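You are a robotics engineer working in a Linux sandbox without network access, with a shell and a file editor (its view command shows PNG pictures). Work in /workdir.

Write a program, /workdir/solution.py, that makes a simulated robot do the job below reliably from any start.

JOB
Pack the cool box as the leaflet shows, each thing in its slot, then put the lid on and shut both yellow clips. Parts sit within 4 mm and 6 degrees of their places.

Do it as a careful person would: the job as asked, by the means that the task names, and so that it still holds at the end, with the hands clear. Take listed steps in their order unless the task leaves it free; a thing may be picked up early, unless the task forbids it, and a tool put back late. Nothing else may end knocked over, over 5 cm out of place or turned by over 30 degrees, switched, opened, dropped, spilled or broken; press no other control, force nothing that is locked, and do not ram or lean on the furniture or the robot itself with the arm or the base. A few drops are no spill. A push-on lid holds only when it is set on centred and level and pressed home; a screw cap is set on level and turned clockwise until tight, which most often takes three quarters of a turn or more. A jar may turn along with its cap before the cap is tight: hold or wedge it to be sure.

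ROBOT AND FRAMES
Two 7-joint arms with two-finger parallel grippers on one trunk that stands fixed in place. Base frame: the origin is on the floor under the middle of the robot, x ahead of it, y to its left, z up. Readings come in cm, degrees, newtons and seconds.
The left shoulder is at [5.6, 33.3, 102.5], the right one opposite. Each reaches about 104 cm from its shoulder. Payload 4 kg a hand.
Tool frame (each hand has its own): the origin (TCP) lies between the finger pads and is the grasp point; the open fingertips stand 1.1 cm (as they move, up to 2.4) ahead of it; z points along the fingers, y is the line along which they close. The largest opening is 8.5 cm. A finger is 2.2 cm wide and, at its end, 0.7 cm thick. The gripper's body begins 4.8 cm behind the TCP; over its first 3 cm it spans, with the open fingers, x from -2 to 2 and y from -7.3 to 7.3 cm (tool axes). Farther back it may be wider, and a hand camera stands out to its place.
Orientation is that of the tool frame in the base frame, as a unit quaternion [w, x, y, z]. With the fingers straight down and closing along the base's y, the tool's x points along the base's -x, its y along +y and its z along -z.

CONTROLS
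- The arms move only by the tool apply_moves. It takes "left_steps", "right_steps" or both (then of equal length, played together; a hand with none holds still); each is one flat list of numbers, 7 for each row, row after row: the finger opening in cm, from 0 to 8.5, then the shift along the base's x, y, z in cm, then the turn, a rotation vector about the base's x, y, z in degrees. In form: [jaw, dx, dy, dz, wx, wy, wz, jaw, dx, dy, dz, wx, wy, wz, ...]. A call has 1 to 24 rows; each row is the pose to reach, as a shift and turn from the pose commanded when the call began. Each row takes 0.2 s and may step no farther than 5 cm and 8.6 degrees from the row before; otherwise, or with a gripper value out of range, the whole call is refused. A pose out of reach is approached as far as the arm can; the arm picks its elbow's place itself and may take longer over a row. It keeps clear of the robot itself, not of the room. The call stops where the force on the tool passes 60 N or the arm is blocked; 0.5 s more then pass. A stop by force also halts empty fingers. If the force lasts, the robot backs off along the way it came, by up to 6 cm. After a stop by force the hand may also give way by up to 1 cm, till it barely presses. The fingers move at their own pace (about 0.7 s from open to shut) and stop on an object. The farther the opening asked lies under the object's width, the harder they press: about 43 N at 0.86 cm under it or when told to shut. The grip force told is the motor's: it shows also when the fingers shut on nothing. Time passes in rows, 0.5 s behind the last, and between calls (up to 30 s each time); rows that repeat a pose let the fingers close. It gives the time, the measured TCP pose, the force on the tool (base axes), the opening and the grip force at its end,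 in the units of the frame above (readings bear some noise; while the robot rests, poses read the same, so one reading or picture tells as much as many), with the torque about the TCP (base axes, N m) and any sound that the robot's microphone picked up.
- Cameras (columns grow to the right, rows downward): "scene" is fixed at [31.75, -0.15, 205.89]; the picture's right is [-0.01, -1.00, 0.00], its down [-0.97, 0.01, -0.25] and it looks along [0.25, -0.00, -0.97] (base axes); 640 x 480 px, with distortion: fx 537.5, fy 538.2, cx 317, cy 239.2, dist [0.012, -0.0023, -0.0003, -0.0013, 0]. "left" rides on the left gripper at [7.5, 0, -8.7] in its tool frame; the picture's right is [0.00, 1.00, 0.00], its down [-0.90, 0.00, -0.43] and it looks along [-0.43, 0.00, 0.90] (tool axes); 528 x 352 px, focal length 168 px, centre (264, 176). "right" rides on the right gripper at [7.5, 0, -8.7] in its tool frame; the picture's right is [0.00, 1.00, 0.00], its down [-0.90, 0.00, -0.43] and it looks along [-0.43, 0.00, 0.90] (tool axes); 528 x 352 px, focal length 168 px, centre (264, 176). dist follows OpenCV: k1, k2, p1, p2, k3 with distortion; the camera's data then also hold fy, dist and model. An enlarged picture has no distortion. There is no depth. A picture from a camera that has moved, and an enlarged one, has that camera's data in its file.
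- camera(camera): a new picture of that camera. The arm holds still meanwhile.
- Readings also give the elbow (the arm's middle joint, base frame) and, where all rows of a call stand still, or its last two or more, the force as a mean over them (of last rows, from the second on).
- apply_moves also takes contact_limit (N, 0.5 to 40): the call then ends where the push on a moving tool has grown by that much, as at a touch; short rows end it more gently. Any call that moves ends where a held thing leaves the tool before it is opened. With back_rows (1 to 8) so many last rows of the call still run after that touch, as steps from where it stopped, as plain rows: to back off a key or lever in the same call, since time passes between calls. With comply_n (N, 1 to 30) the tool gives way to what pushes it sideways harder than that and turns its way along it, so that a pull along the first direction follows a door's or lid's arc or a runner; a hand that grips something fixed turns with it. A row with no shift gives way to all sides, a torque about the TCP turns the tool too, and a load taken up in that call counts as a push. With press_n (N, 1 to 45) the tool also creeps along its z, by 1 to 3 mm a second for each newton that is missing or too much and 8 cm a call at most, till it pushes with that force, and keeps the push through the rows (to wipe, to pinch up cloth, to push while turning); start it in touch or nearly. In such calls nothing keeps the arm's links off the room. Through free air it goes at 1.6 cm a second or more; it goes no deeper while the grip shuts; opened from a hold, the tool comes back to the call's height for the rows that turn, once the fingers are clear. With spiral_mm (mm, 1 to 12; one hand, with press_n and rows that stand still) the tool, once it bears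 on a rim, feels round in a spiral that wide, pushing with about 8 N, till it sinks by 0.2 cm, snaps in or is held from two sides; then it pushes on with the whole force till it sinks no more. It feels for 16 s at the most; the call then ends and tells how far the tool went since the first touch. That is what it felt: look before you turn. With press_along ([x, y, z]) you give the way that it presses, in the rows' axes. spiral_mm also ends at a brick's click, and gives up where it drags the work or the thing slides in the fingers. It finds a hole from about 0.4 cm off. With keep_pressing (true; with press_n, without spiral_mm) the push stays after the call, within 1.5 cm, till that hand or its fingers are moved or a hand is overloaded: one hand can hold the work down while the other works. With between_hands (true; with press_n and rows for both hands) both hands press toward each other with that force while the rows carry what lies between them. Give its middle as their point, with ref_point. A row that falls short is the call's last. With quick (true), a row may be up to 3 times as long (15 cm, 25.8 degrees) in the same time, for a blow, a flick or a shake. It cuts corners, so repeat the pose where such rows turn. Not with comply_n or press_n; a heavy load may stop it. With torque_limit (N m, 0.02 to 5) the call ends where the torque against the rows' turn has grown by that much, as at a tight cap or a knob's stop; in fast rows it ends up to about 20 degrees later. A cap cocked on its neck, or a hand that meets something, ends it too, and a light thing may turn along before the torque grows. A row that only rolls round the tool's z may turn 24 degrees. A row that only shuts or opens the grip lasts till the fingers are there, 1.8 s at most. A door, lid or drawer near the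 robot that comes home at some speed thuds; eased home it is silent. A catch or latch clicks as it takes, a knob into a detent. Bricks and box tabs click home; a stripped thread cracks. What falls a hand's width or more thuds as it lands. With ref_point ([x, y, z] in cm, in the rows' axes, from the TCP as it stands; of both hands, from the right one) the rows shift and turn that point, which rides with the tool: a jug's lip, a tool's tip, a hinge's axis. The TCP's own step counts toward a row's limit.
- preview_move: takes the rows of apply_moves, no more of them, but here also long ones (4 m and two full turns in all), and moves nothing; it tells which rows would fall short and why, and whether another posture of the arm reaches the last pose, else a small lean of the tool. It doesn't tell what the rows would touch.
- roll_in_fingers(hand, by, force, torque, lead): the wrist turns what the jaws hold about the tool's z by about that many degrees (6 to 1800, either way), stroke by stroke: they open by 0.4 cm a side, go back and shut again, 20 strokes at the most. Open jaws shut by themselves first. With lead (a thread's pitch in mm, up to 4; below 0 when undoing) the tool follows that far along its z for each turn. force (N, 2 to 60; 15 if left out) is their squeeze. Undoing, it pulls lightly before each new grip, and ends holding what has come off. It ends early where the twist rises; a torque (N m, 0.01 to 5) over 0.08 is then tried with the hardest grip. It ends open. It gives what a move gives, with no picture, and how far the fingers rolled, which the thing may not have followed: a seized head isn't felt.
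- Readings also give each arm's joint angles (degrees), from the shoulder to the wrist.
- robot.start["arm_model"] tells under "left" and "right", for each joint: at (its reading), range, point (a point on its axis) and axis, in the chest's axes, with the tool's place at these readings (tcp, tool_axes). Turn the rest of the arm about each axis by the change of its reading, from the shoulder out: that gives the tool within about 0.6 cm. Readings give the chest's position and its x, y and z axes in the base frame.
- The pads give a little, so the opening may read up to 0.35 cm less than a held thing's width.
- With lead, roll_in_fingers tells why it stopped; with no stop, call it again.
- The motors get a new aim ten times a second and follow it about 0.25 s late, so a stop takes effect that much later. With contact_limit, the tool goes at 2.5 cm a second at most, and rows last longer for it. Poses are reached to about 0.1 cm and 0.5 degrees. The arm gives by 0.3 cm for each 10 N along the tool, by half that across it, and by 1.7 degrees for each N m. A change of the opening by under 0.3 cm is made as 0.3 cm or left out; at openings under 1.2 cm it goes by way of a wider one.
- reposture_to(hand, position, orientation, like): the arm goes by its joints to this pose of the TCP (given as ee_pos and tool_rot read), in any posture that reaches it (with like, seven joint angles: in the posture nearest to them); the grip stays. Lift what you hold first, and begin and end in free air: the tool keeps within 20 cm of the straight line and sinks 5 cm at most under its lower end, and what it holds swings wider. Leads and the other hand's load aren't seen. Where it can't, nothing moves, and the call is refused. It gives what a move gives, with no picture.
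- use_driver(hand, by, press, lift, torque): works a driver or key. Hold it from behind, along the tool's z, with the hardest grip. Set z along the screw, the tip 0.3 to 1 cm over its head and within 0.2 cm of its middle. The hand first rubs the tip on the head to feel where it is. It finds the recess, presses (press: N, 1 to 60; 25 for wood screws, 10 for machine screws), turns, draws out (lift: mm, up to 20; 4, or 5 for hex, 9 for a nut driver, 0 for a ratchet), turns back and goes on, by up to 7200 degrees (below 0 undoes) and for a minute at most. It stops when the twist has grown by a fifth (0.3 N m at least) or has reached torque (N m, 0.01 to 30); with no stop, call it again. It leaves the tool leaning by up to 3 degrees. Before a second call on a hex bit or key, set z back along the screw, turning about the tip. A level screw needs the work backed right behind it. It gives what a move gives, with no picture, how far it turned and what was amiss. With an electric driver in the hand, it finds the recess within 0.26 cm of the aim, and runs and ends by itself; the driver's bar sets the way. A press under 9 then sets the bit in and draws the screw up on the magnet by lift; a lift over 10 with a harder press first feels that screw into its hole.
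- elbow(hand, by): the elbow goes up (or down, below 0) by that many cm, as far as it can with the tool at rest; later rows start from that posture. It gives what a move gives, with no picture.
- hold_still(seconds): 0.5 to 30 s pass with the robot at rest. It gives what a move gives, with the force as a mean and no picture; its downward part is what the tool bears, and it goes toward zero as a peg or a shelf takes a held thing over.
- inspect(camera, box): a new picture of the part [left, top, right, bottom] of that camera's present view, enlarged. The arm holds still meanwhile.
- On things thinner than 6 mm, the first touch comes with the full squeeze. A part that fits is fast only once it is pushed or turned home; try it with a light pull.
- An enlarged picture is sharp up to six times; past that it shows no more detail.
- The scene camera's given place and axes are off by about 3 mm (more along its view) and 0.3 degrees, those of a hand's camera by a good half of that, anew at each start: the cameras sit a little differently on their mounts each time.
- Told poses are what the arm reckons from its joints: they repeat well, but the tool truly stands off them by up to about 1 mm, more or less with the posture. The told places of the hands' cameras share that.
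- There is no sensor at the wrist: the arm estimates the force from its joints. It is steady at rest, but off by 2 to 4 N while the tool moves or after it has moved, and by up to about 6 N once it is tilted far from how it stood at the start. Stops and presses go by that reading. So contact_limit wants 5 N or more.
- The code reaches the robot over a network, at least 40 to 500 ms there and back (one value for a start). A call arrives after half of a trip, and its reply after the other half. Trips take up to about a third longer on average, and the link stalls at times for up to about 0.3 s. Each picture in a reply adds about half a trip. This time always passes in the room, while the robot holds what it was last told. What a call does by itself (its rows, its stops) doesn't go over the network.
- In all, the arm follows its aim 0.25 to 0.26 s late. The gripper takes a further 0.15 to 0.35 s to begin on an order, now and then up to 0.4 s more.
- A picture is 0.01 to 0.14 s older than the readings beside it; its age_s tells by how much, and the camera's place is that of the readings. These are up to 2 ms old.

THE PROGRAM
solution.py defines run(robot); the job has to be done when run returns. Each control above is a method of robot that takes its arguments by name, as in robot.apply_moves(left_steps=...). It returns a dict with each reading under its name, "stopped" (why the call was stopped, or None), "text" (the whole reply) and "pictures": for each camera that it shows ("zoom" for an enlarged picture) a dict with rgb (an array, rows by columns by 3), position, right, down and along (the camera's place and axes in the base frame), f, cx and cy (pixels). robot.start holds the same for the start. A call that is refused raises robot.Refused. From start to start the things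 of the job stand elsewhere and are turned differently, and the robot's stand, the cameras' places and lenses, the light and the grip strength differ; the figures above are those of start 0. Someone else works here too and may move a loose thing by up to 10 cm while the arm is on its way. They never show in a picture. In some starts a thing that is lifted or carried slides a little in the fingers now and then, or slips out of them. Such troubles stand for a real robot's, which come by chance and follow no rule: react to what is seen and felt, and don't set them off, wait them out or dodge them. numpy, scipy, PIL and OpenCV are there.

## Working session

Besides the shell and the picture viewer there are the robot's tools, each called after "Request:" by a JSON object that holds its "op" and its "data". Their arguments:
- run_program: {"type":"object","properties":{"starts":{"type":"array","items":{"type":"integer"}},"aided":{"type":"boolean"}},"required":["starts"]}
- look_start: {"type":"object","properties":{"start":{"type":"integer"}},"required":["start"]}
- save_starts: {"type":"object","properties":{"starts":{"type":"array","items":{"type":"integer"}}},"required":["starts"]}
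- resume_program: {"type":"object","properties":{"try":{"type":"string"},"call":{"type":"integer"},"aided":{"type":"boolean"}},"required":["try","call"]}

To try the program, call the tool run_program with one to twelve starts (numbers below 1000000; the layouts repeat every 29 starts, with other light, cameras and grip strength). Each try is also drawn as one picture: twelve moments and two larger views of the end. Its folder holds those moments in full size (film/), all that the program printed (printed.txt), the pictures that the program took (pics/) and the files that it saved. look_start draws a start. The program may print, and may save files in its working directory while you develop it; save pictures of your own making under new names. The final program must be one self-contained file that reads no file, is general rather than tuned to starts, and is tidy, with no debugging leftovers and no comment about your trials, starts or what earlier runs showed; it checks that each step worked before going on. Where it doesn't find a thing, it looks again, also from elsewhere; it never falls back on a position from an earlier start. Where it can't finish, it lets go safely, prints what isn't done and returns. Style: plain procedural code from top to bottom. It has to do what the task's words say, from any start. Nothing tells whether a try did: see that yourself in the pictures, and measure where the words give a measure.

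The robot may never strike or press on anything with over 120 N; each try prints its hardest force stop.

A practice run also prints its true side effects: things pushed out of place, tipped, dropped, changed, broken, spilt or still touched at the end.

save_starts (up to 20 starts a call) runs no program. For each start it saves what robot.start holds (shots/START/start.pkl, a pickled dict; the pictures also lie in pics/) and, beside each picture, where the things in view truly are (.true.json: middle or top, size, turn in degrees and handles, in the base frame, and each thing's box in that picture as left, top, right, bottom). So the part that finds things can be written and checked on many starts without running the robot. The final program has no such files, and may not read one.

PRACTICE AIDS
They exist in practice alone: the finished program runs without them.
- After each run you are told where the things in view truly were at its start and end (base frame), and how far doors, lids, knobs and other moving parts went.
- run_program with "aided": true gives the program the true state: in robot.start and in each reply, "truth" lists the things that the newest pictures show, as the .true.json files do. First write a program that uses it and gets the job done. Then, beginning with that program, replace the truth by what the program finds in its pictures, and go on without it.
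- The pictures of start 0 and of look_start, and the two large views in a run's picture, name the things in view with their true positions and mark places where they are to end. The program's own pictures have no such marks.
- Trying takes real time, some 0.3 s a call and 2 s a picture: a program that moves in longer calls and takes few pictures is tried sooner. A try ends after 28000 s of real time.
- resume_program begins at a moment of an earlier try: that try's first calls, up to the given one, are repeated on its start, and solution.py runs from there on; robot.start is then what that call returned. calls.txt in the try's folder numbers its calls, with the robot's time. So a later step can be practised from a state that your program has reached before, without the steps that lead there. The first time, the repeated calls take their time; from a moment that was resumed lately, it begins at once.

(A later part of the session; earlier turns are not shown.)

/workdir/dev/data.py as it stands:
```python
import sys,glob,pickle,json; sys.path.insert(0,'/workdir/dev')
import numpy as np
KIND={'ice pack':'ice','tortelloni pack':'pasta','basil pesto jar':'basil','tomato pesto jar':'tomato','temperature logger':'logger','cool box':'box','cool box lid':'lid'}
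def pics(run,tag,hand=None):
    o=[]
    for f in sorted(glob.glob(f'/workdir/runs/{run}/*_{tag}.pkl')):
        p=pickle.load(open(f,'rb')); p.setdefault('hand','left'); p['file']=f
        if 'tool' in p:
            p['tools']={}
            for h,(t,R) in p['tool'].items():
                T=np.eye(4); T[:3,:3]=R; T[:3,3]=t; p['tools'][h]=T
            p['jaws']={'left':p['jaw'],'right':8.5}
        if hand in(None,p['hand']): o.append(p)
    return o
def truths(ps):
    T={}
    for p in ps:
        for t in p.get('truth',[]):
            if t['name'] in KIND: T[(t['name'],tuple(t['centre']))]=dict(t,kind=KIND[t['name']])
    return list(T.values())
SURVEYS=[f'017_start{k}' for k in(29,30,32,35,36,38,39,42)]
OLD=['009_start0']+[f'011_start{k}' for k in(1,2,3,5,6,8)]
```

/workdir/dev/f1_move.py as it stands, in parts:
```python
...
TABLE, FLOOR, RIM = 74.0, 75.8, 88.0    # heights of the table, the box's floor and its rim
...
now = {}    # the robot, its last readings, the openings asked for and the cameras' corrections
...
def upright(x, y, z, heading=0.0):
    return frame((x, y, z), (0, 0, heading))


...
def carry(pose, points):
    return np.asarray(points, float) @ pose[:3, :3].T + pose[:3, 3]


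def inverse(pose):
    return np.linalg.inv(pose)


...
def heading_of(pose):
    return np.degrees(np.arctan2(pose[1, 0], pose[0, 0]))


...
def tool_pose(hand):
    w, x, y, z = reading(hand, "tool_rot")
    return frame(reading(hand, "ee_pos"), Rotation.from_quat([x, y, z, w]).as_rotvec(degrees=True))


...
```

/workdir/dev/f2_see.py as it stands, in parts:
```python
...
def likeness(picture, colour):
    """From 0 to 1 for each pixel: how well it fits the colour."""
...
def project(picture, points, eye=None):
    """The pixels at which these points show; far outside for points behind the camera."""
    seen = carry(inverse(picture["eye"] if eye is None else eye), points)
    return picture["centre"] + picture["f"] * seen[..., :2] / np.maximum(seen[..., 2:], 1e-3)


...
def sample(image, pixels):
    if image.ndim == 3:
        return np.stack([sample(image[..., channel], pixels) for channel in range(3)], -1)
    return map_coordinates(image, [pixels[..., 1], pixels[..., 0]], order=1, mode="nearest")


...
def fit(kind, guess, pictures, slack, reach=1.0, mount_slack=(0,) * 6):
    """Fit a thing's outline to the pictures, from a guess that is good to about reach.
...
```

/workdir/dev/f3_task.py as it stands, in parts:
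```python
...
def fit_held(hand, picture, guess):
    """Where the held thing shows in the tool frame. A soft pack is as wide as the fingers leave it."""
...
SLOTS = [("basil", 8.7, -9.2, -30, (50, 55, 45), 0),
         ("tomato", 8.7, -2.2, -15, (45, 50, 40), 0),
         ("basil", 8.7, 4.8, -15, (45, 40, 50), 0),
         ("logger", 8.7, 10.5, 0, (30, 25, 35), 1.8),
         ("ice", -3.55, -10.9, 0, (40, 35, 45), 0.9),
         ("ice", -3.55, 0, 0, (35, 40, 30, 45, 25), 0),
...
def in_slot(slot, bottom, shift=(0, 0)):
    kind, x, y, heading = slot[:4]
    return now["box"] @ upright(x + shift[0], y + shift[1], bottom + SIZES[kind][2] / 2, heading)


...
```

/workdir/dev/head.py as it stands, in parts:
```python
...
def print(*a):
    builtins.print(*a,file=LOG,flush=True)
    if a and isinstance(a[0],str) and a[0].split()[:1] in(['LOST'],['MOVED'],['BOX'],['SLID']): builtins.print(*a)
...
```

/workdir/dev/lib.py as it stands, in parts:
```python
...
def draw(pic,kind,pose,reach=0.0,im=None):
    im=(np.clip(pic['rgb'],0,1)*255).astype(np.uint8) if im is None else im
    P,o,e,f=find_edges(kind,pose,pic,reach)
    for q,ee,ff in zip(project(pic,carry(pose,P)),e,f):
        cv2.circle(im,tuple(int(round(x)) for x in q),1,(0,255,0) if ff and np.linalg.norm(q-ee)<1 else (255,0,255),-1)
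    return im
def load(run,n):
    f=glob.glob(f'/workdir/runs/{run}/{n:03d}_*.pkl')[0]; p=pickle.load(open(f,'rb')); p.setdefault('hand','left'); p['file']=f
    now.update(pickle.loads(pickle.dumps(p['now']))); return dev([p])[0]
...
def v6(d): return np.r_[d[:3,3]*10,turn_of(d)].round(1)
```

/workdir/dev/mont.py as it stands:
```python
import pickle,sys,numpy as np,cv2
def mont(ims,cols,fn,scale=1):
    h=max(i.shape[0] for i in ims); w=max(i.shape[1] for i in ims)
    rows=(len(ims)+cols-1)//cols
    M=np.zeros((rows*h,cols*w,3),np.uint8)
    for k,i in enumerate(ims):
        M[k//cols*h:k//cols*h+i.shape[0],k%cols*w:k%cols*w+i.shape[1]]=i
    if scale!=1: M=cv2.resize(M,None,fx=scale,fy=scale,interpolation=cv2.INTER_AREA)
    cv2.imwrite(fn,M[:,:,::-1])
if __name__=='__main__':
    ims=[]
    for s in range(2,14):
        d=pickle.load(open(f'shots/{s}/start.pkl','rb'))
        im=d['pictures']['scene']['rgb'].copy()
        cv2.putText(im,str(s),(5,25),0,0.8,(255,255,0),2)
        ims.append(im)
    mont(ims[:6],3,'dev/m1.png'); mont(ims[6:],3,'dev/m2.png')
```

```bash
cd /workdir/dev; cat > t_jam.py <<'E'
from lib import *
import os
D=[]
for r in ['020_start2','020_start6','020_start12','020_start8','020_start0']:
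    fs=sorted(glob.glob(f'/workdir/runs/{r}/*.pkl')); k=0
    for f in fs:
        tag=os.path.basename(f)[4:-4]
        if tag not in('grip','entry','low','jam'): continue
        n=int(os.path.basename(f)[:3]); p=load(r,n); h=now['held'].get('left')
        if not h or h['kind']!='pasta': continue
        k=k+1 if tag=='jam' else 0
        if k>3: continue
        T=p['src']['tools']['left']; t=min([t for t in truths([p['src']]) if t['kind']=='pasta'],key=lambda t:np.linalg.norm(np.array(t['centre'][:2])-T[:2,3]))
        D.append((r,n,tag,{k:v for k,v in p.items() if k!='src'},pickle.loads(pickle.dumps(now)),t))
pickle.dump(D,open('/tmp/jam.pkl','wb'))
E
python t_jam.py; cat > t_jam2.py <<'E'
from lib import *
D=pickle.load(open('/tmp/jam.pkl','rb'))
ims=[]
for r,n,tag,p,nw,t in D:
    now.update(nw); h=now['held']['left']
    if tag=='grip': g=h['pose']
    seen,s=fit_held('left',p,g)
    T=tool_pose('left'); X=T@seen; G=T@g
    true=upright(0,0,0,-heading_of(G))[:3,:3]@(np.array(t['centre'])-G[:3,3])*10
    if tag=='grip': t0=true; f0=seen
    print(r[9:],n,tag,f'{s:.2f}','abs',v6(inverse(g)@seen)[[0,2,4]],'diff',v6(inverse(f0)@seen)[[0,2,4]],'true',(true-t0).round(1)[[0,2]],t['tilt'])
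    if tag=='jam' and len(ims)<6 and n%2: ims.append(cv2.resize(draw(p,'pasta',X),(792,528)))
mont(ims,2,'m1.png')
E
python t_jam2.py
```

```text
2 72 grip 0.70 abs [ 1.7 -0.3  0.4] diff [-0.  0. -0.] true [0. 0.] 90
2 73 entry 0.87 abs [ 0.7 -0.  -0.3] diff [-1.   0.3 -0.7] true [0.3 0.3] 90
2 74 low 0.82 abs [ 1.1 -0.1  0.3] diff [-0.5  0.2 -0.1] true [ 0.6 -0.3] 90
2 81 grip 0.91 abs [ 1.5 -1.8  0.8] diff [ 0.  0. -0.] true [0. 0.] 90
2 82 entry 0.85 abs [ 1.6 -0.4 -0.1] diff [ 0.1  1.4 -0.9] true [ 0.6 -0.3] 90
2 83 low 0.85 abs [ 3.  -1.8 -0.7] diff [ 1.6 -0.  -1.5] true [ 1.  -0.5] 91
2 84 jam 0.87 abs [ 2.6 -0.7 -1.6] diff [ 1.2  1.  -2.4] true [1.4 0.3] 90
2 85 jam 0.48 abs [ 4.1  0.9 -2.5] diff [ 2.6  2.7 -3.4] true [ 6.2 -0.3] 90
2 86 jam 0.52 abs [ 2.7  2.2 -2.8] diff [ 1.2  4.  -3.6] true [ 5.2 -0.7] 90
2 90 entry 0.78 abs [ 1.6  0.9 -2.6] diff [ 0.2  2.7 -3.5] true [ 2.9 -0.6] 90
2 91 low 0.76 abs [ 2.5  1.  -2.7] diff [ 1.   2.8 -3.5] true [ 3.1 -1.2] 90
6 72 grip 0.82 abs [ 2.  -1.2 -0.3] diff [ 0.  0. -0.] true [0. 0.] 90
6 73 entry 0.92 abs [ 2.2 -1.9  0.3] diff [ 0.2 -0.7  0.6] true [ 0.7 -0.6] 90
6 74 low 0.83 abs [ 2.8 -1.8 -0.7] diff [ 0.8 -0.6 -0.4] true [ 0.6 -0.6] 90
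6 75 jam 0.94 abs [ 3.9 -2.8 -2.7] diff [ 2.  -1.6 -2.5] true [ 1.5 -0.6] 90
6 76 jam 0.55 abs [ 1.6  3.8 -3.1] diff [-0.4  5.  -2.8] true [ 6.6 -1.1] 90
6 77 jam 0.64 abs [ 2.4  2.3 -3.8] diff [ 0.5  3.5 -3.5] true [ 6.6 -0.8] 90
6 81 entry 0.89 abs [ 4.1 -2.1 -5.3] diff [ 2.1 -0.9 -5. ] true [ 3.3 -1.4] 90
6 82 low 0.83 abs [ 3.9 -2.6 -5.3] diff [ 1.9 -1.4 -5. ] true [ 2.6 -1.8] 90
6 89 grip 0.89 abs [ 1.2 -0.4 -0.8] diff [ 0. -0. -0.] true [0. 0.] 90
6 90 entry 0.84 abs [ 2.5 -0.6 -0.1] diff [ 1.3 -0.2  0.7] true [ 0.3 -0.1] 90
6 91 low 0.79 abs [ 3.  -1.1  0.4] diff [ 1.8 -0.8  1.2] true [-0.5  0.2] 90
6 92 jam 0.80 abs [ 3.2 -1.5 -1.7] diff [ 2.  -1.2 -0.9] true [ 0.6 -0. ] 90
6 93 jam 0.56 abs [ 2.8  2.7 -2.4] diff [ 1.6  3.  -1.6] true [ 4.6 -0.4] 90
6 94 jam 0.62 abs [ 2.1  3.  -2.5] diff [ 1.   3.4 -1.7] true [ 4.4 -0.8] 90
6 98 entry 0.78 abs [ 1.5  0.9 -2.7] diff [ 0.4  1.3 -1.9] true [1.  0.5] 90
6 99 low 0.76 abs [ 2.3 -0.5 -3.4] diff [ 1.1 -0.1 -2.6] true [ 1.1 -0.1] 90
6 100 jam 0.89 abs [ 2.6  0.8 -4.6] diff [ 1.5  1.1 -3.8] true [1.  0.4] 90
6 101 jam 0.48 abs [ 0.5  5.1 -2.4] diff [-0.6  5.4 -1.6] true [ 6.  -0.2] 90
6 102 jam 0.53 abs [ 0.6  4.9 -2.5] diff [-0.4  5.3 -1.7] true [4.9 0.1] 90
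6 125 grip 0.92 abs [ 1.4 -0.5 -0.8] diff [-0.  0.  0.] true [0. 0.] 90
6 126 entry 0.92 abs [0.9 0.6 0.3] diff [-0.4  1.1  1.2] true [0.5 0.1] 90
6 127 low 0.82 abs [ 2.9 -0.8  0.4] diff [ 1.5 -0.3  1.2] true [0.5 0.6] 90
12 81 grip 0.94 abs [ 1.9 -1.3 -1.9] diff [-0.  0.  0.] true [0. 0.] 90
12 82 entry 0.84 abs [ 1.6 -0.6 -0.3] diff [-0.2  0.7  1.6] true [ 0.4 -0.2] 90
12 83 low 0.78 abs [ 1.8 -0.3  0.3] diff [-0.   1.   2.2] true [ 0.5 -0.1] 90
12 84 jam 0.71 abs [ 2.7 -1.  -1.7] diff [0.9 0.3 0.2] true [ 0.7 -0.4] 90
12 85 jam 0.59 abs [ 2.1  3.1 -2.6] diff [ 0.4  4.3 -0.7] true [ 5.5 -0.9] 90
12 86 jam 0.60 abs [ 1.9  3.3 -2.7] diff [ 0.2  4.6 -0.8] true [ 5.9 -0.2] 90
12 90 entry 0.90 abs [ 3.6 -1.  -4.8] diff [ 1.7  0.2 -3. ] true [ 3.3 -0.9] 89
12 91 low 0.70 abs [ 1.7  1.6 -2.8] diff [-0.1  2.9 -1. ] true [ 3.4 -1.7] 90
12 92 jam 0.77 abs [ 0.9  2.7 -3.2] diff [-0.8  4.1 -1.4] true [ 2.9 -1.4] 90
12 99 grip 0.80 abs [ 3.  -3.3  0. ] diff [-0.  0. -0.] true [0. 0.] 90
12 100 entry 0.81 abs [ 1.7 -1.   0.1] diff [-1.2  2.3  0.1] true [ 0.9 -0.7] 90
12 101 low 0.73 abs [ 2.  -0.6  0.7] diff [-1.   2.7  0.7] true [ 0.3 -0.2] 90
12 102 jam 0.73 abs [ 2.  -1.1 -0.2] diff [-1.   2.2 -0.3] true [ 0.9 -0.2] 90
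12 103 jam 0.56 abs [ 2.9  2.6 -2.4] diff [-0.1  5.8 -2.4] true [ 6.5 -1. ] 90
12 104 jam 0.60 abs [ 2.2  2.7 -2. ] diff [-0.8  6.  -2. ] true [ 5.3 -1. ] 90
12 108 entry 0.89 abs [ 2.   0.8 -3.2] diff [-1.   4.1 -3.3] true [ 2.6 -0.8] 90
12 109 low 0.67 abs [ 1.9  0.7 -2.5] diff [-1.1  3.9 -2.5] true [ 2.2 -0.8] 90
12 110 jam 0.53 abs [-0.8  6.7 -3. ] diff [-3.8 10.  -3.1] true [ 7.2 -1.7] 90
12 111 jam 0.54 abs [-0.9  5.7 -2.5] diff [-3.8  8.9 -2.5] true [ 6.  -2.2] 90
12 112 jam 0.55 abs [-1.2  6.8 -3.4] diff [-4.2 10.  -3.4] true [ 7.2 -1.9] 90
12 135 grip 0.82 abs [ 2.4 -2.   0.1] diff [-0. -0.  0.] true [0. 0.] 90
12 136 entry 0.87 abs [1.3 0.1 0.3] diff [-1.1  2.1  0.2] true [ 0.3 -0.1] 90
12 137 low 0.76 abs [ 2.2 -0.   0.2] diff [-0.2  2.   0.1] true [ 0.5 -0.4] 90
12 138 jam 0.76 abs [ 2.6 -0.5 -1.3] diff [ 0.1  1.5 -1.5] true [ 1.2 -0.3] 90
12 139 jam 0.62 abs [ 1.9  4.3 -2.3] diff [-0.6  6.3 -2.5] true [ 5.6 -0.5] 90
12 140 jam 0.65 abs [ 1.8  4.7 -2.7] diff [-0.6  6.7 -2.8] true [ 5.2 -0.6] 90
12 144 entry 0.75 abs [ 1.8  1.1 -2.9] diff [-0.7  3.1 -3. ] true [ 2.5 -0.4] 90
12 145 low 0.53 abs [ 1.7  1.9 -1.5] diff [-0.7  3.9 -1.7] true [ 1.7 -0.6] 90
12 146 jam 0.67 abs [ 1.2  3.5 -1.3] diff [-1.3  5.5 -1.4] true [ 2.7 -0.7] 90
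12 147 jam 0.45 abs [-0.6  7.2 -3. ] diff [-3.1  9.2 -3.1] true [ 6.6 -1.5] 90
12 148 jam 0.43 abs [ 1.4  4.1 -2.6] diff [-1.   6.1 -2.7] true [ 7.9 -1.5] 90
12 171 grip 0.78 abs [ 1.9 -1.8 -1.2] diff [ 0.  0. -0.] true [0. 0.] 90
12 172 entry 0.86 abs [ 2.7 -1.3 -0.3] diff [0.8 0.4 0.8] true [1.1 0.3] 91
12 173 low 0.69 abs [ 3.1 -1.5 -0.3] diff [1.2 0.3 0.9] true [ 1.  -0.6] 90
12 174 jam 0.57 abs [ 3.   2.6 -2. ] diff [ 1.1  4.4 -0.9] true [ 6.7 -0.4] 90
12 175 jam 0.66 abs [ 1.3  4.  -2.1] diff [-0.6  5.8 -0.9] true [ 4.3 -0.5] 90
12 176 jam 0.56 abs [ 2.   2.6 -2. ] diff [ 0.1  4.4 -0.9] true [ 5.7 -0.2] 90
12 180 entry 0.77 abs [ 1.5  0.9 -2.5] diff [-0.4  2.7 -1.3] true [ 3.5 -0.7] 90
12 181 low 0.62 abs [ 2.3  0.5 -2.6] diff [ 0.4  2.3 -1.5] true [ 2.7 -0.7] 90
12 182 jam 0.49 abs [-0.1  5.8 -2.4] diff [-1.9  7.6 -1.2] true [ 7.4 -2. ] 90
12 183 jam 0.62 abs [-0.6  6.8 -3.3] diff [-2.3  8.6 -2.1] true [ 7.3 -1.6] 90
12 184 jam 0.57 abs [-0.   5.3 -2.6] diff [-1.8  7.1 -1.5] true [ 7.1 -1. ] 90
12 207 grip 0.80 abs [ 2.2 -2.2  0.5] diff [-0.  0.  0.] true [0. 0.] 90
12 208 entry 0.78 abs [ 1.8 -1.4 -0.7] diff [-0.4  0.8 -1.2] true [ 0.6 -0. ] 90
12 209 low 0.79 abs [1.6 0.3 0.9] diff [-0.6  2.4  0.4] true [ 0.  -0.2] 89
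12 210 jam 0.77 abs [ 0.7  1.8 -1. ] diff [-1.6  4.  -1.5] true [0.9 0.2] 90
12 211 jam 0.56 abs [ 3.   2.7 -2.5] diff [ 0.7  4.9 -3. ] true [ 5.9 -0.7] 90
12 212 jam 0.61 abs [ 2.1  3.5 -2.3] diff [-0.2  5.6 -2.7] true [ 5.5 -0.1] 90
12 216 entry 0.80 abs [ 1.4  1.3 -2.1] diff [-0.9  3.5 -2.6] true [ 2.4 -0.8] 90
12 217 low 0.66 abs [ 4.3 -2.2 -4.4] diff [ 2.1 -0.  -4.9] true [ 2.2 -1.7] 90
12 218 jam 0.67 abs [ 0.8  2.9 -2.1] diff [-1.5  5.1 -2.5] true [ 2.2 -1.5] 90
8 71 grip 0.90 abs [ 0.4  1.5 -0.5] diff [-0.  0.  0.] true [0. 0.] 90
8 72 entry 0.89 abs [ 2.2 -1.1 -0.7] diff [ 1.8 -2.7 -0.2] true [0.8 0.2] 90
8 73 low 0.80 abs [ 2.1 -0.6 -0.6] diff [ 1.7 -2.2 -0.1] true [0.9 0.1] 90
8 74 jam 0.95 abs [ 0.4  1.7 -0.5] diff [ 0.1  0.2 -0. ] true [0.6 0.1] 90
8 81 grip 0.91 abs [ 1.2 -0.1 -0.8] diff [ 0.  0. -0.] true [0. 0.] 90
8 82 entry 0.89 abs [ 2.4 -1.8 -0.8] diff [ 1.1 -1.7  0. ] true [-0.5 -0.3] 90
8 83 low 0.75 abs [ 3.4 -1.7 -0.4] diff [ 2.1 -1.7  0.4] true [-0.5  0.2] 90
8 84 jam 0.95 abs [ 1.   0.3 -0.9] diff [-0.3  0.5 -0.1] true [-0.4  0.2] 90
0 72 grip 0.74 abs [ 2.  -1.4 -0.8] diff [ 0. -0. -0.] true [0. 0.] 90
0 73 entry 0.91 abs [ 3.5 -3.1 -1. ] diff [ 1.4 -1.7 -0.2] true [ 0.6 -0.6] 90
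0 74 low 0.88 abs [ 3.2 -2.3 -0.5] diff [ 1.2 -0.9  0.3] true [ 0.3 -0.4] 89
0 81 grip 0.83 abs [ 1.5 -0.3 -0.6] diff [0. 0. 0.] true [0. 0.] 90
0 82 entry 0.91 abs [2.4 0.1 0.8] diff [0.9 0.4 1.3] true [1.7 0.3] 89
0 83 low 0.74 abs [ 2.7 -1.1  0.6] diff [ 1.2 -0.8  1.1] true [ 1.1 -0.6] 90
0 84 jam 0.83 abs [ 1.5  0.4 -0.4] diff [0.  0.7 0.2] true [ 0.2 -0.2] 90
```

```bash
cd /workdir; grep -n -B4 -A14 "TROUBLE" runs/020_start6/log.txt | cut -c1-220 | head -40; cat runs/020_start6/printed.txt | head -30; grep -n "down \[" runs/020_start6/log.txt | cut -c1-160 | head -24
```

```text
244-[1042/116]   jam pasta 0.00 err [-5.6 -0.   5.9] yaw 0.2 tilt 0.3/90
245-[1052/116]    move left [-0.   0.  -5.6 -0.  -0.2 -0.2] {'contact_limit': 8} stopped in row 9 (left hand): the force on the tool changed by as much [] [64.04, 0.8, 90.15] [54.5, 46.0, 25.8, 76.3, 10.8, 43.4, -63.9]
246-[1052/116] down [ 0.14 -0.24] [ 0.12 -0.29  3.79] [-1.4, 2.5, -2.3] [0.05, -0.02, -0.51]
247-[1052/117]   jam pasta 0.00 err [-4.7 -0.6  6.9] yaw -1.8 tilt 0.3/90
248:[1057/117] TROUBLE the tortelloni pack does not go into its slot
249-[1074/118]    move left [  0.   -0.1 -16.7  -0.    0.1   0.2] {'contact_limit': 8} stopped in row 6 (left hand): the held thing left the tool; the comman [] [74.19, 28.74, 93.6] [5.6, 36.9, 3.3, 83.8, -3.8, 28.3, 2.5
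250-[1082/119]   follow box 1.00 err [ 2.4 -1.7  0. ] yaw 0.3 tilt 0.0/0
251-[1082/119]   seated pasta 0.00 err [ -0.  108.3  -0. ] yaw -35.7 tilt 0.0/90 [ 0. -0.  0.]
252-[1092/122]   survey pasta 0.72 err [0.2 0.2 0. ] yaw 0.8 tilt 0.0/90 1.07
253-[1092/122] grip pasta -0.96 0.0 [75.7 28.7 79.5] -3 35
254-[1100/123]   hover pasta 0.89 err [ 0.8 -0.3  0. ] yaw 0.9 tilt 0.0/90
255-[1110/124]   around pasta 0.71 err [ 0.3 -0.3  0. ] yaw 0.4 tilt 0.0/90
256-[1113/125]   grip pasta 0.89 err [0.  0.7 0.5] yaw 10.0 tilt 0.2/90 5.25 9.8 [ 2.8 -0.  -4.2 -0.  -0.7 -0. ] [-0.8  0.1  0.6  0.  -0.2  0. ]
257-[1126/126]   held pasta 0.82 err [-0.5  0.1  0.4] yaw 10.4 tilt 0.4/90 [ 0.3 -0.   0.1 -0.   0.6 -0. ] 5.25
258-[1126/126]   follow box 0.98 err [ 2.9 -0.9  0. ] yaw 0.4 tilt 0.0/0
259-[1139/127]   held pasta 0.80 err [-0.5  0.1 -0.1] yaw 27.4 tilt 0.1/90 [ 1.7 -0.  -0.5  0.   1.1  0. ] 5.25
260-[1149/127] down [0 0] [ 0.05 -0.1  -0.03] [-0.5, 1.2, 10.4] [-0.25, -0.04, -0.53]
261-[1157/128]   follow box 1.00 err [ 2.5 -1.6  0. ] yaw 0.3 tilt 0.0/0
262-[1157/128]   seated pasta 0.98 err [ 3.1 -0.9 -3. ] yaw -23.7 tilt 0.0/90 [ 3.1 -0.8 -3. ]
Trouble: the tortelloni pack does not go into its slot
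While setting down: the tortelloni pack slipped out of the fingers
The cool box is packed and shut.
22:[99/11] down [0 0] [ 0.03 -0.06  0.15] [-8.7, 1.3, 11.7] [0.27, -0.14, -0.25]
41:[176/20] down [0 0] [ 0.03 -0.02  0.12] [-4.6, 3.0, 12.5] [0.1, 0.19, -0.33]
59:[254/29] down [0 0] [ 0.06 -0.01  0.08] [-3.5, 1.5, 9.6] [0.22, -0.19, -0.23]
76:[332/38] down [0 0] [ 0.03 -0.02  1.59] [0.5, 1.3, 2.3] [-0.13, -0.08, -0.28]
92:[404/47] down [0 0] [0.03 0.04 0.69] [-0.8, 0.5, -1.9] [-0.08, 0.05, -0.59]
107:[483/56] down [0 0] [-0.    0.01  0.08] [-3.7, 4.6, 10.3] [-0.11, -0.01, -0.39]
121:[560/65] down [0 0] [ 0.06 -0.05  0.47] [0.3, 1.8, -2.7] [-0.22, -0.04, -0.38]
135:[631/74] down [0 0] [-0.19 -0.01  4.08] [-2.3, 2.2, -2.7] [-0.39, 0.06, -0.56]
137:[640/74] down [-0.14  0.  ] [-0.22 -0.12  3.98] [-0.1, 3.1, -3.7] [-0.16, -0.04, -0.55]
140:[651/75] down [0.14 0.  ] [ 0.09 -0.12  3.13] [-0.5, 0.4, -0.7] [0.1, -0.17, -0.17]
143:[661/76] down [-0.07  0.12] [0.06 0.08 3.2 ] [0.8, 0.5, -1.3] [-0.19, 0.03, -0.32]
146:[670/77] down [-0.07 -0.12] [ 0.07 -0.22  3.14] [3.3, 0.6, -1.6] [-0.01, 0.0, -0.18]
149:[679/78] down [0.07 0.12] [0.08 0.04 3.18] [-1.9, 1.1, -1.4] [-0.16, -0.18, -0.4]
152:[687/79] down [ 0.07 -0.12] [ 0.1  -0.17  3.12] [0.2, 1.3, -1.6] [-0.16, -0.07, -0.33]
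157:[723/82] down [0 0] [ 0.01  0.   -0.19] [-1.2, 2.6, -3.1] [-0.18, -0.15, -0.31]
170:[792/91] down [0 0] [-0.16 -0.08  4.12] [-0.9, 2.2, -3.6] [-0.22, -0.16, -0.59]
172:[800/91] down [-0.14  0.  ] [-0.13  0.    4.1 ] [-1.7, 2.2, -2.7] [-0.21, -0.14, -0.57]
175:[810/92] down [0.14 0.  ] [0.01 0.04 3.24] [-2.0, 2.7, -0.3] [-0.05, 0.12, -0.38]
178:[820/93] down [-0.07  0.12] [0.03 0.05 3.28] [-0.5, 1.5, 0.6] [-0.13, 0.14, -0.56]
181:[829/94] down [-0.07 -0.12] [ 0.03 -0.19  3.24] [0.6, 3.0, -2.7] [-0.15, -0.35, -0.52]
184:[839/95] down [0.07 0.12] [0.1  0.14 3.24] [-1.0, 2.3, -4.2] [-0.22, -0.15, -0.55]
187:[849/96] down [ 0.07 -0.12] [ 0.09 -0.21  3.19] [-0.7, 2.1, -2.3] [-0.33, -0.12, -0.38]
193:[880/99] down [0 0] [-0.06  0.    3.85] [1.1, 1.8, -1.4] [-0.04, 0.11, -0.5]
195:[889/99] down [-0.14  0.  ] [-0.09 -0.05  3.85] [2.0, 1.8, -1.6] [-0.17, 0.29, -0.33]
```

```bash
cd /workdir/dev; python tab.py 020 logger,basil,tomato | cut -c1-180; cat > s1.py <<'E'
from lib import *
ims=[]
for k in(0,1,2,6,8,12):
    r=f'020_start{k}'; fs=sorted(glob.glob(f'/workdir/runs/{r}/*_seated.pkl'))
    for idx in (3,6):
        p=load(r,int(fs[idx].split('/')[-1][:3])); slot=SLOTS[idx]; g=in_slot(slot,FLOOR)
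        im=draw(p,slot[0],g); c=project(p,g[:3,3]+(0,0,4)).astype(int)
        x0=int(np.clip(c[0]-80,0,368)); y0=int(np.clip(c[1]-80,0,192))
        ims.append(cv2.resize(im[y0:y0+160,x0:x0+160],(400,400),interpolation=cv2.INTER_CUBIC))
mont(ims,4,'m1.png')
E
python s1.py
```

```text
log   0 ar0.8 [-0.   0.4] gr0.6 w1.59 F43 [-0.7 -0.9  0.   0.1] sl [-1.  -0.5 -0. ] [-0.5  3.3  0. ] t1 bx0.9 net [ 2.7 -1.1 -0.6] n 1 seat 0.7 [ 0.  -1.2  0.9]
log   1 ar0.8 [ 0.3 -0.4] gr0.4 w1.61 F40 [-0.2 -4.8 -0.   0. ] sl [ 0.2  1.8 -0. ] [ 0.2  4.5 -0. ] t0 bx1.0 net [ 0.1 -1.   0.1] n 1 seat 0.7 [ 2.1  0.4  2. ]
log  12 ar0.8 [ 1.1 -0.3] gr0.4 w1.60 F39 [ 0.5 -4.5  0.1 -0.2] sl [-1.5  1.6 -0.1] [-1.6  2.7 -0.2] t1 bx1.0 net [-0.1  0.7  0.6] n 1 seat 0.4 [-1.6  0.1  0.3]
log   2 ar0.8 [ 1.7  0.4] gr0.8 w1.61 F41 [-0.3 -0.4  0.3 -0.1] sl [-0.5 -4.5  0.8] [-0.9 -3.4  0.9] t1 bx1.0 net [-1.3 -1.4 -1.2] n 2 seat 0.5 [-0.8 -0.8 -0. ]
log   6 ar0.8 [ 2.6 -0.7] gr0.6 w1.60 F25 [-0.1 -2.2 -0.1 -0.1] sl [-1.4  0.3 -0. ] [-1.2  2.7  0. ] t0 bx1.0 net [ 0.8 -0.5  0.4] n 1 seat 0.6 [-7.3  0.9 -2.8]
log   8 ar0.8 [ 1.7  0.9] gr0.4 w1.60 F41 [-0.3 -0.  -0.   0.2] sl [-0.8  0.7 -0.1] [-0.7  0.6 -0.1] t0 bx1.0 net [ 1.6 -0.9  0. ] n 1 seat 0.7 [ 0.3  0.3  0.5]
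bas   0 ar0.8 [-0.2 -3.2] gr0.8 w5.13 F42 [ 0.3  0.2 -0.   0. ] sl [-0.4 -0.2  0.1] [-0.6  0.4  0.2] t0 bx1.0 net [-0.1 -1.4 -0.1] n 1 seat 0.9 [-0.   0.1  1.9]
bas   0 ar0.7 [-0.8 -2.8] gr0.9 w5.08 F43 [ 0.5 -1.3  0.  -0. ] sl [-0.2  0.8 -0.1] [-0.1  0.3 -0.2] t1 bx1.0 net [ 0.  -1.8  0.6] n 2 seat 0.9 [-0.7 -1.5  2.5]
bas   1 ar0.8 [ 0.3 -0.7] gr0.7 w5.11 F40 [ 0.8 -1.5  0.2  0. ] sl [-1.1  1.2 -0. ] [-0.6  0.9 -0.2] t0 bx1.0 net [-0.2 -0.8  0. ] n 1 seat 0.9 [-0.1  1.1  0.7]
bas   1 ar0.7 [ 0.6 -0.9] gr0.9 w5.08 F39 [-0.4 -1.9  0.1  0. ] sl [-0.4  0.5  0. ] [-0.2  0.9 -0.2] t0 bx1.0 net [ 1.4 -0.5  0.2] n 1 seat 0.8 [ 0.2 -0.6  1.7]
bas  12 ar0.8 [ 0.2  0.7] gr0.8 w5.12 F39 [ 0.8 -0.9 -0.1 -0. ] sl [ 0.4 -0.2  0.1] [-0.6  1.3  0.2] t1 bx1.0 net [-1.8  1.8  1.1] n 9 seat 0.9 [-2.1  0.3  2.2]
bas  12 ar0.7 [ 2.1 -0.5] gr0.9 w5.08 F39 [ 0.3 -1.7  0.1  0. ] sl [-0.6  0.5 -0.1] [-0.6  0.4 -0.2] t1 bx1.0 net [-0.1  0.3  0.9] n 2 seat 0.9 [-0.2  1.2  1.2]
bas   2 ar0.8 [ 2.2  0.1] gr0.8 w5.15 F41 [-0.1  0.6 -0.2  0. ] sl [-0.4  0.1 -0. ] [-1.   1.1  0.1] t0 bx1.0 net [-0.2  2.  -0. ] n 1 seat 1.0 [-0.6  0.9  5.2]
bas   2 ar0.8 [ 3.1  0.4] gr0.9 w5.12 F41 [-0.3  0.5 -0.1  0. ] sl [ 0.6 -0.9 -0. ] [ 1.  -1.1 -0.3] t0 bx1.0 net [-1.1  1.4  0.5] n 1 seat 1.0 [ 0.3 -0.7  3.2]
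bas   6 ar0.9 [ 1.9  0.5] gr0.8 w5.15 F25 [ 0.1  0.2 -0.1 -0. ] sl [-1.   0.9 -0.1] [-0.8  1.   0.3] t0 bx1.0 net [-0.9  0.9  0.9] n 1 seat 0.9 [-0.6  0.5  4.1]
bas   6 ar0.8 [ 2.  -0.7] gr0.9 w5.12 F25 [-0.1 -0.2 -0.   0. ] sl [-0.4  0.2  0. ] [-0.4 -0.  -0. ] t0 bx1.0 net [-0.3  0.9  1.1] n 1 seat 1.0 [ 0.1  0.   3.4]
bas   8 ar0.9 [-0.1  1.2] gr1.0 w5.16 F41 [ 0.9  0.5 -0.3  0. ] sl [-1.5  2.5 -0.2] [-0.7  1.1  0.1] t0 bx1.0 net [ 0.   0.7 -0.6] n 1 seat 0.9 [-0.9  1.   6.1]
bas   8 ar0.8 [ 1.   1.1] gr0.9 w5.12 F41 [-0.  -0.3 -0.1  0. ] sl [ 0.5 -1.2 -0.1] [ 0.4 -1.7 -0.2] t2 bx1.0 net [ 1.5 -0.4  1.4] n 1 seat 0.8 [-1.7  0.1  4.6]
tom   0 ar0.8 [ 0.1 -2.8] gr0.9 w5.13 F42 [ 0.6 -2.4  0.1 -0. ] sl [-0.8  0.5 -0.1] [-0.5  0.4 -0.1] t0 bx1.0 net [ 0.5 -2.8  0.7] n 1 seat 1.0 [-0.6  0.5  1.2]
tom   1 ar0.7 [-0.4 -0.5] gr0.9 w5.08 F39 [ 0.8 -2.2  0.4  0. ] sl [-0.5  0.8 -0.1] [-0.4  0.9 -0.1] t0 bx1.0 net [-0.8 -0.9  0. ] n 1 seat 0.8 [ 1.5 -0.6 -1. ]
tom  12 ar0.9 [ 0.8  0.4] gr0.9 w5.16 F38 [ 0.9 -3.   0.3 -0. ] sl [-0.7  0.4 -0.1] [-0.1  0.7 -0.1] t1 bx1.0 net [-0.3  0.9  1.6] n 1 seat 0.9 [ 0.9 -0.2  1.8]
tom   2 ar0.8 [ 3.   0.5] gr0.9 w5.15 F41 [ 0.4 -1.3  0.4 -0. ] sl [-0.6  0.8 -0.2] [-0.5  0.7 -0.2] t0 bx1.0 net [ 0.3  1.2  0.2] n 1 seat 1.0 [-0.3  0.3  1.5]
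tom   6 ar0.8 [ 2.4 -0.5] gr0.9 w5.15 F25 [ 0.1 -1.   0.2  0. ] sl [-0.8  0.7 -0.1] [-0.6  0.1 -0.1] t0 bx1.0 net [ 0.   1.6  1. ] n 1 seat 1.0 [-0.   0.2  2.5]
tom   8 ar0.8 [ 0.8  0.9] gr0.9 w5.08 F42 [ 0.8 -1.9 -0.   0. ] sl [-0.2  1.2 -0.1] [-0.6  1.  -0.2] t0 bx1.0 net [ 0.   0.1  0.3] n 1 seat 0.8 [-0.  -0.4  3. ]
```

View /workdir/dev/m1.png

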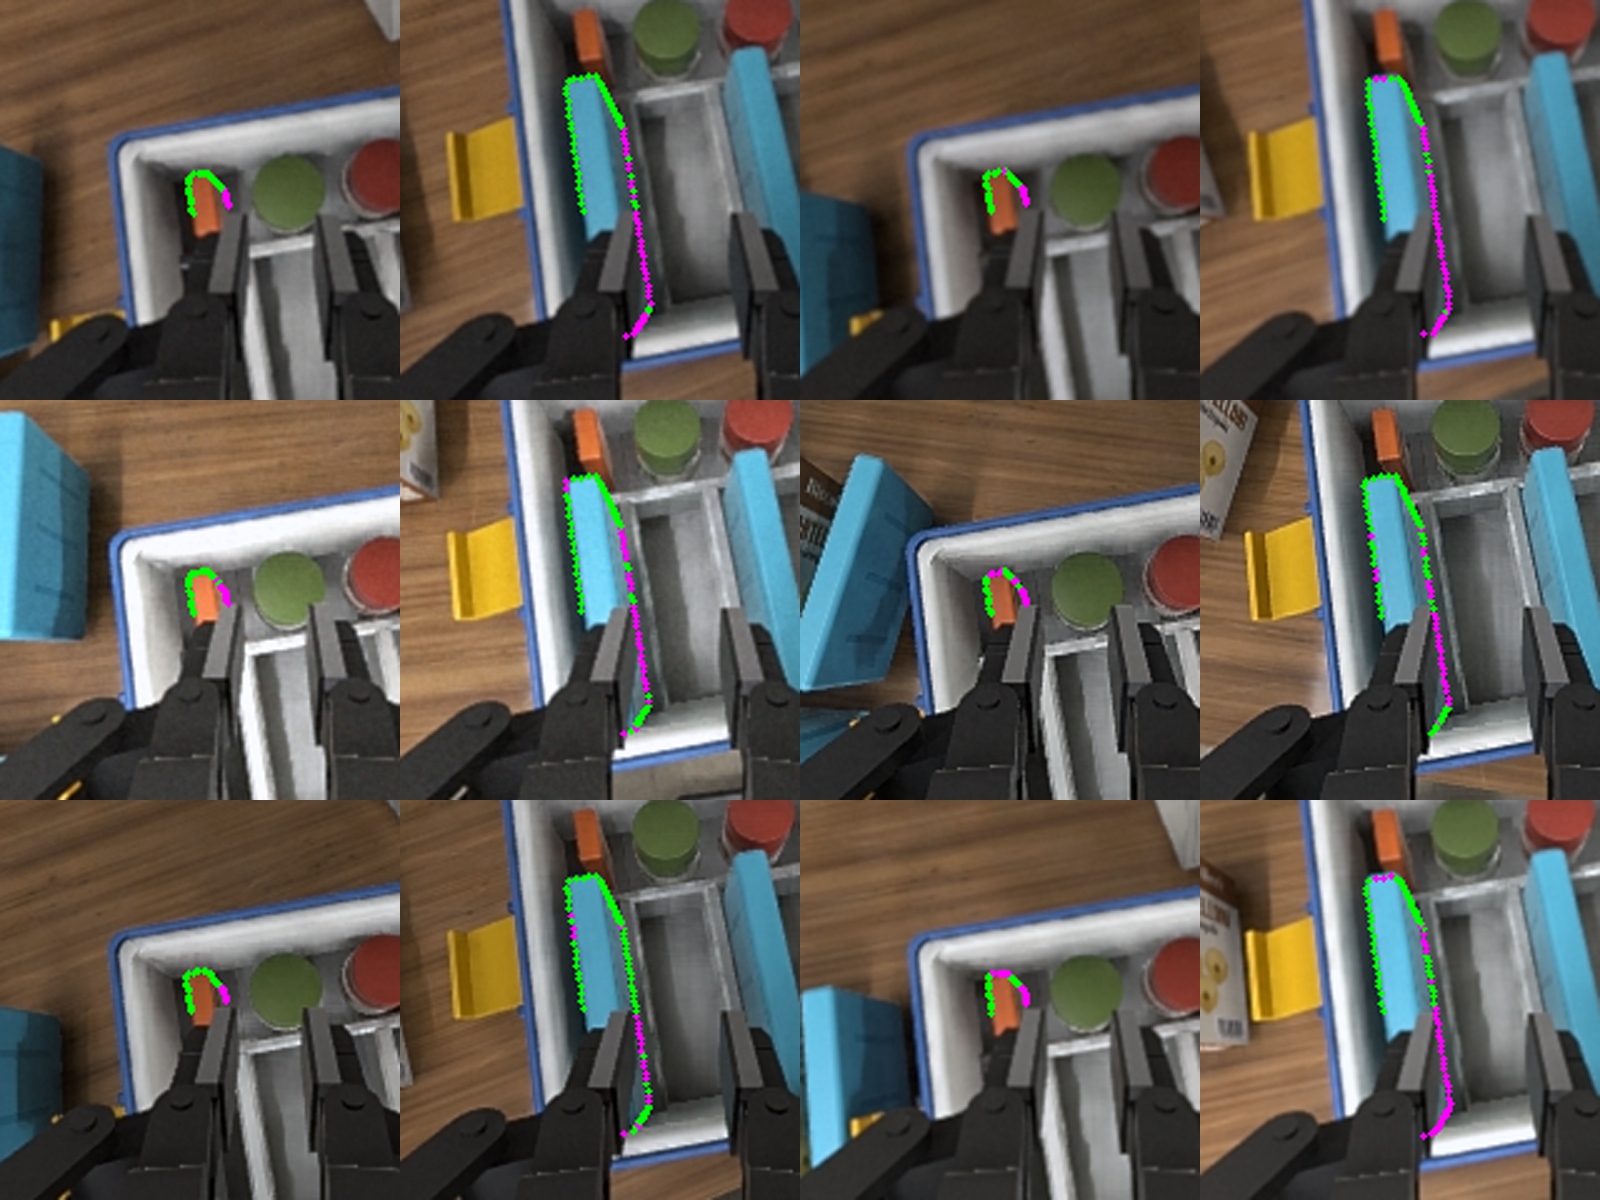

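```bash
cd /workdir/dev; cat > s1.py <<'E'
from lib import *
ims=[]
for k in(6,8,12):
    r=f'020_start{k}'; fs=sorted(glob.glob(f'/workdir/runs/{r}/*_lidon.pkl'))
    for f in (fs[1],fs[2],fs[4]):
        p=load(r,int(f.split('/')[-1][:3]))
        X,s,_=fit('lid',upright(*now['box'][:2,3],90.4,heading_of(now['box'])+90),[p],(1,1,.5,2,2,3),1.2)
        B=upright(*X[:2,3],0,heading_of(X)-90)
        u,v=np.meshgrid(np.arange(6,-6,-.1),np.arange(22,-22,-.1),indexing='ij')
        px=project(p,carry(B,np.stack([u,v,0*u+90.2],-1)))
        im=(np.clip(sample(p['rgb'],px),0,1)*255).astype(np.uint8); y=sample(likeness(p,'yellow'),px)[42:78].mean(0)
        print(k,[round(x,1) for x in v[0][np.flatnonzero(np.diff(y>.5))]])
        ims.append(cv2.resize(im,None,fx=1.3,fy=1.3))
mont(ims,3,'m1.png')
E
python s1.py
```

```text
6 [np.float64(16.8), np.float64(15.6), np.float64(-14.9), np.float64(-17.6)]
6 [np.float64(16.9), np.float64(15.6), np.float64(-14.6), np.float64(-16.6)]
6 [np.float64(16.2), np.float64(14.3), np.float64(-14.1), np.float64(-16.1)]
8 [np.float64(17.3), np.float64(14.9), np.float64(-14.8), np.float64(-17.1)]
8 [np.float64(17.2), np.float64(14.9), np.float64(-14.1), np.float64(-16.1)]
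8 [np.float64(16.2), np.float64(14.2), np.float64(-14.1), np.float64(-16.1)]
12 [np.float64(17.2), np.float64(15.0), np.float64(-14.8), np.float64(-17.3)]
12 [np.float64(17.2), np.float64(14.9), np.float64(-14.2), np.float64(-16.2)]
12 [np.float64(16.1), np.float64(14.1), np.float64(-14.2), np.float64(-16.2)]
```

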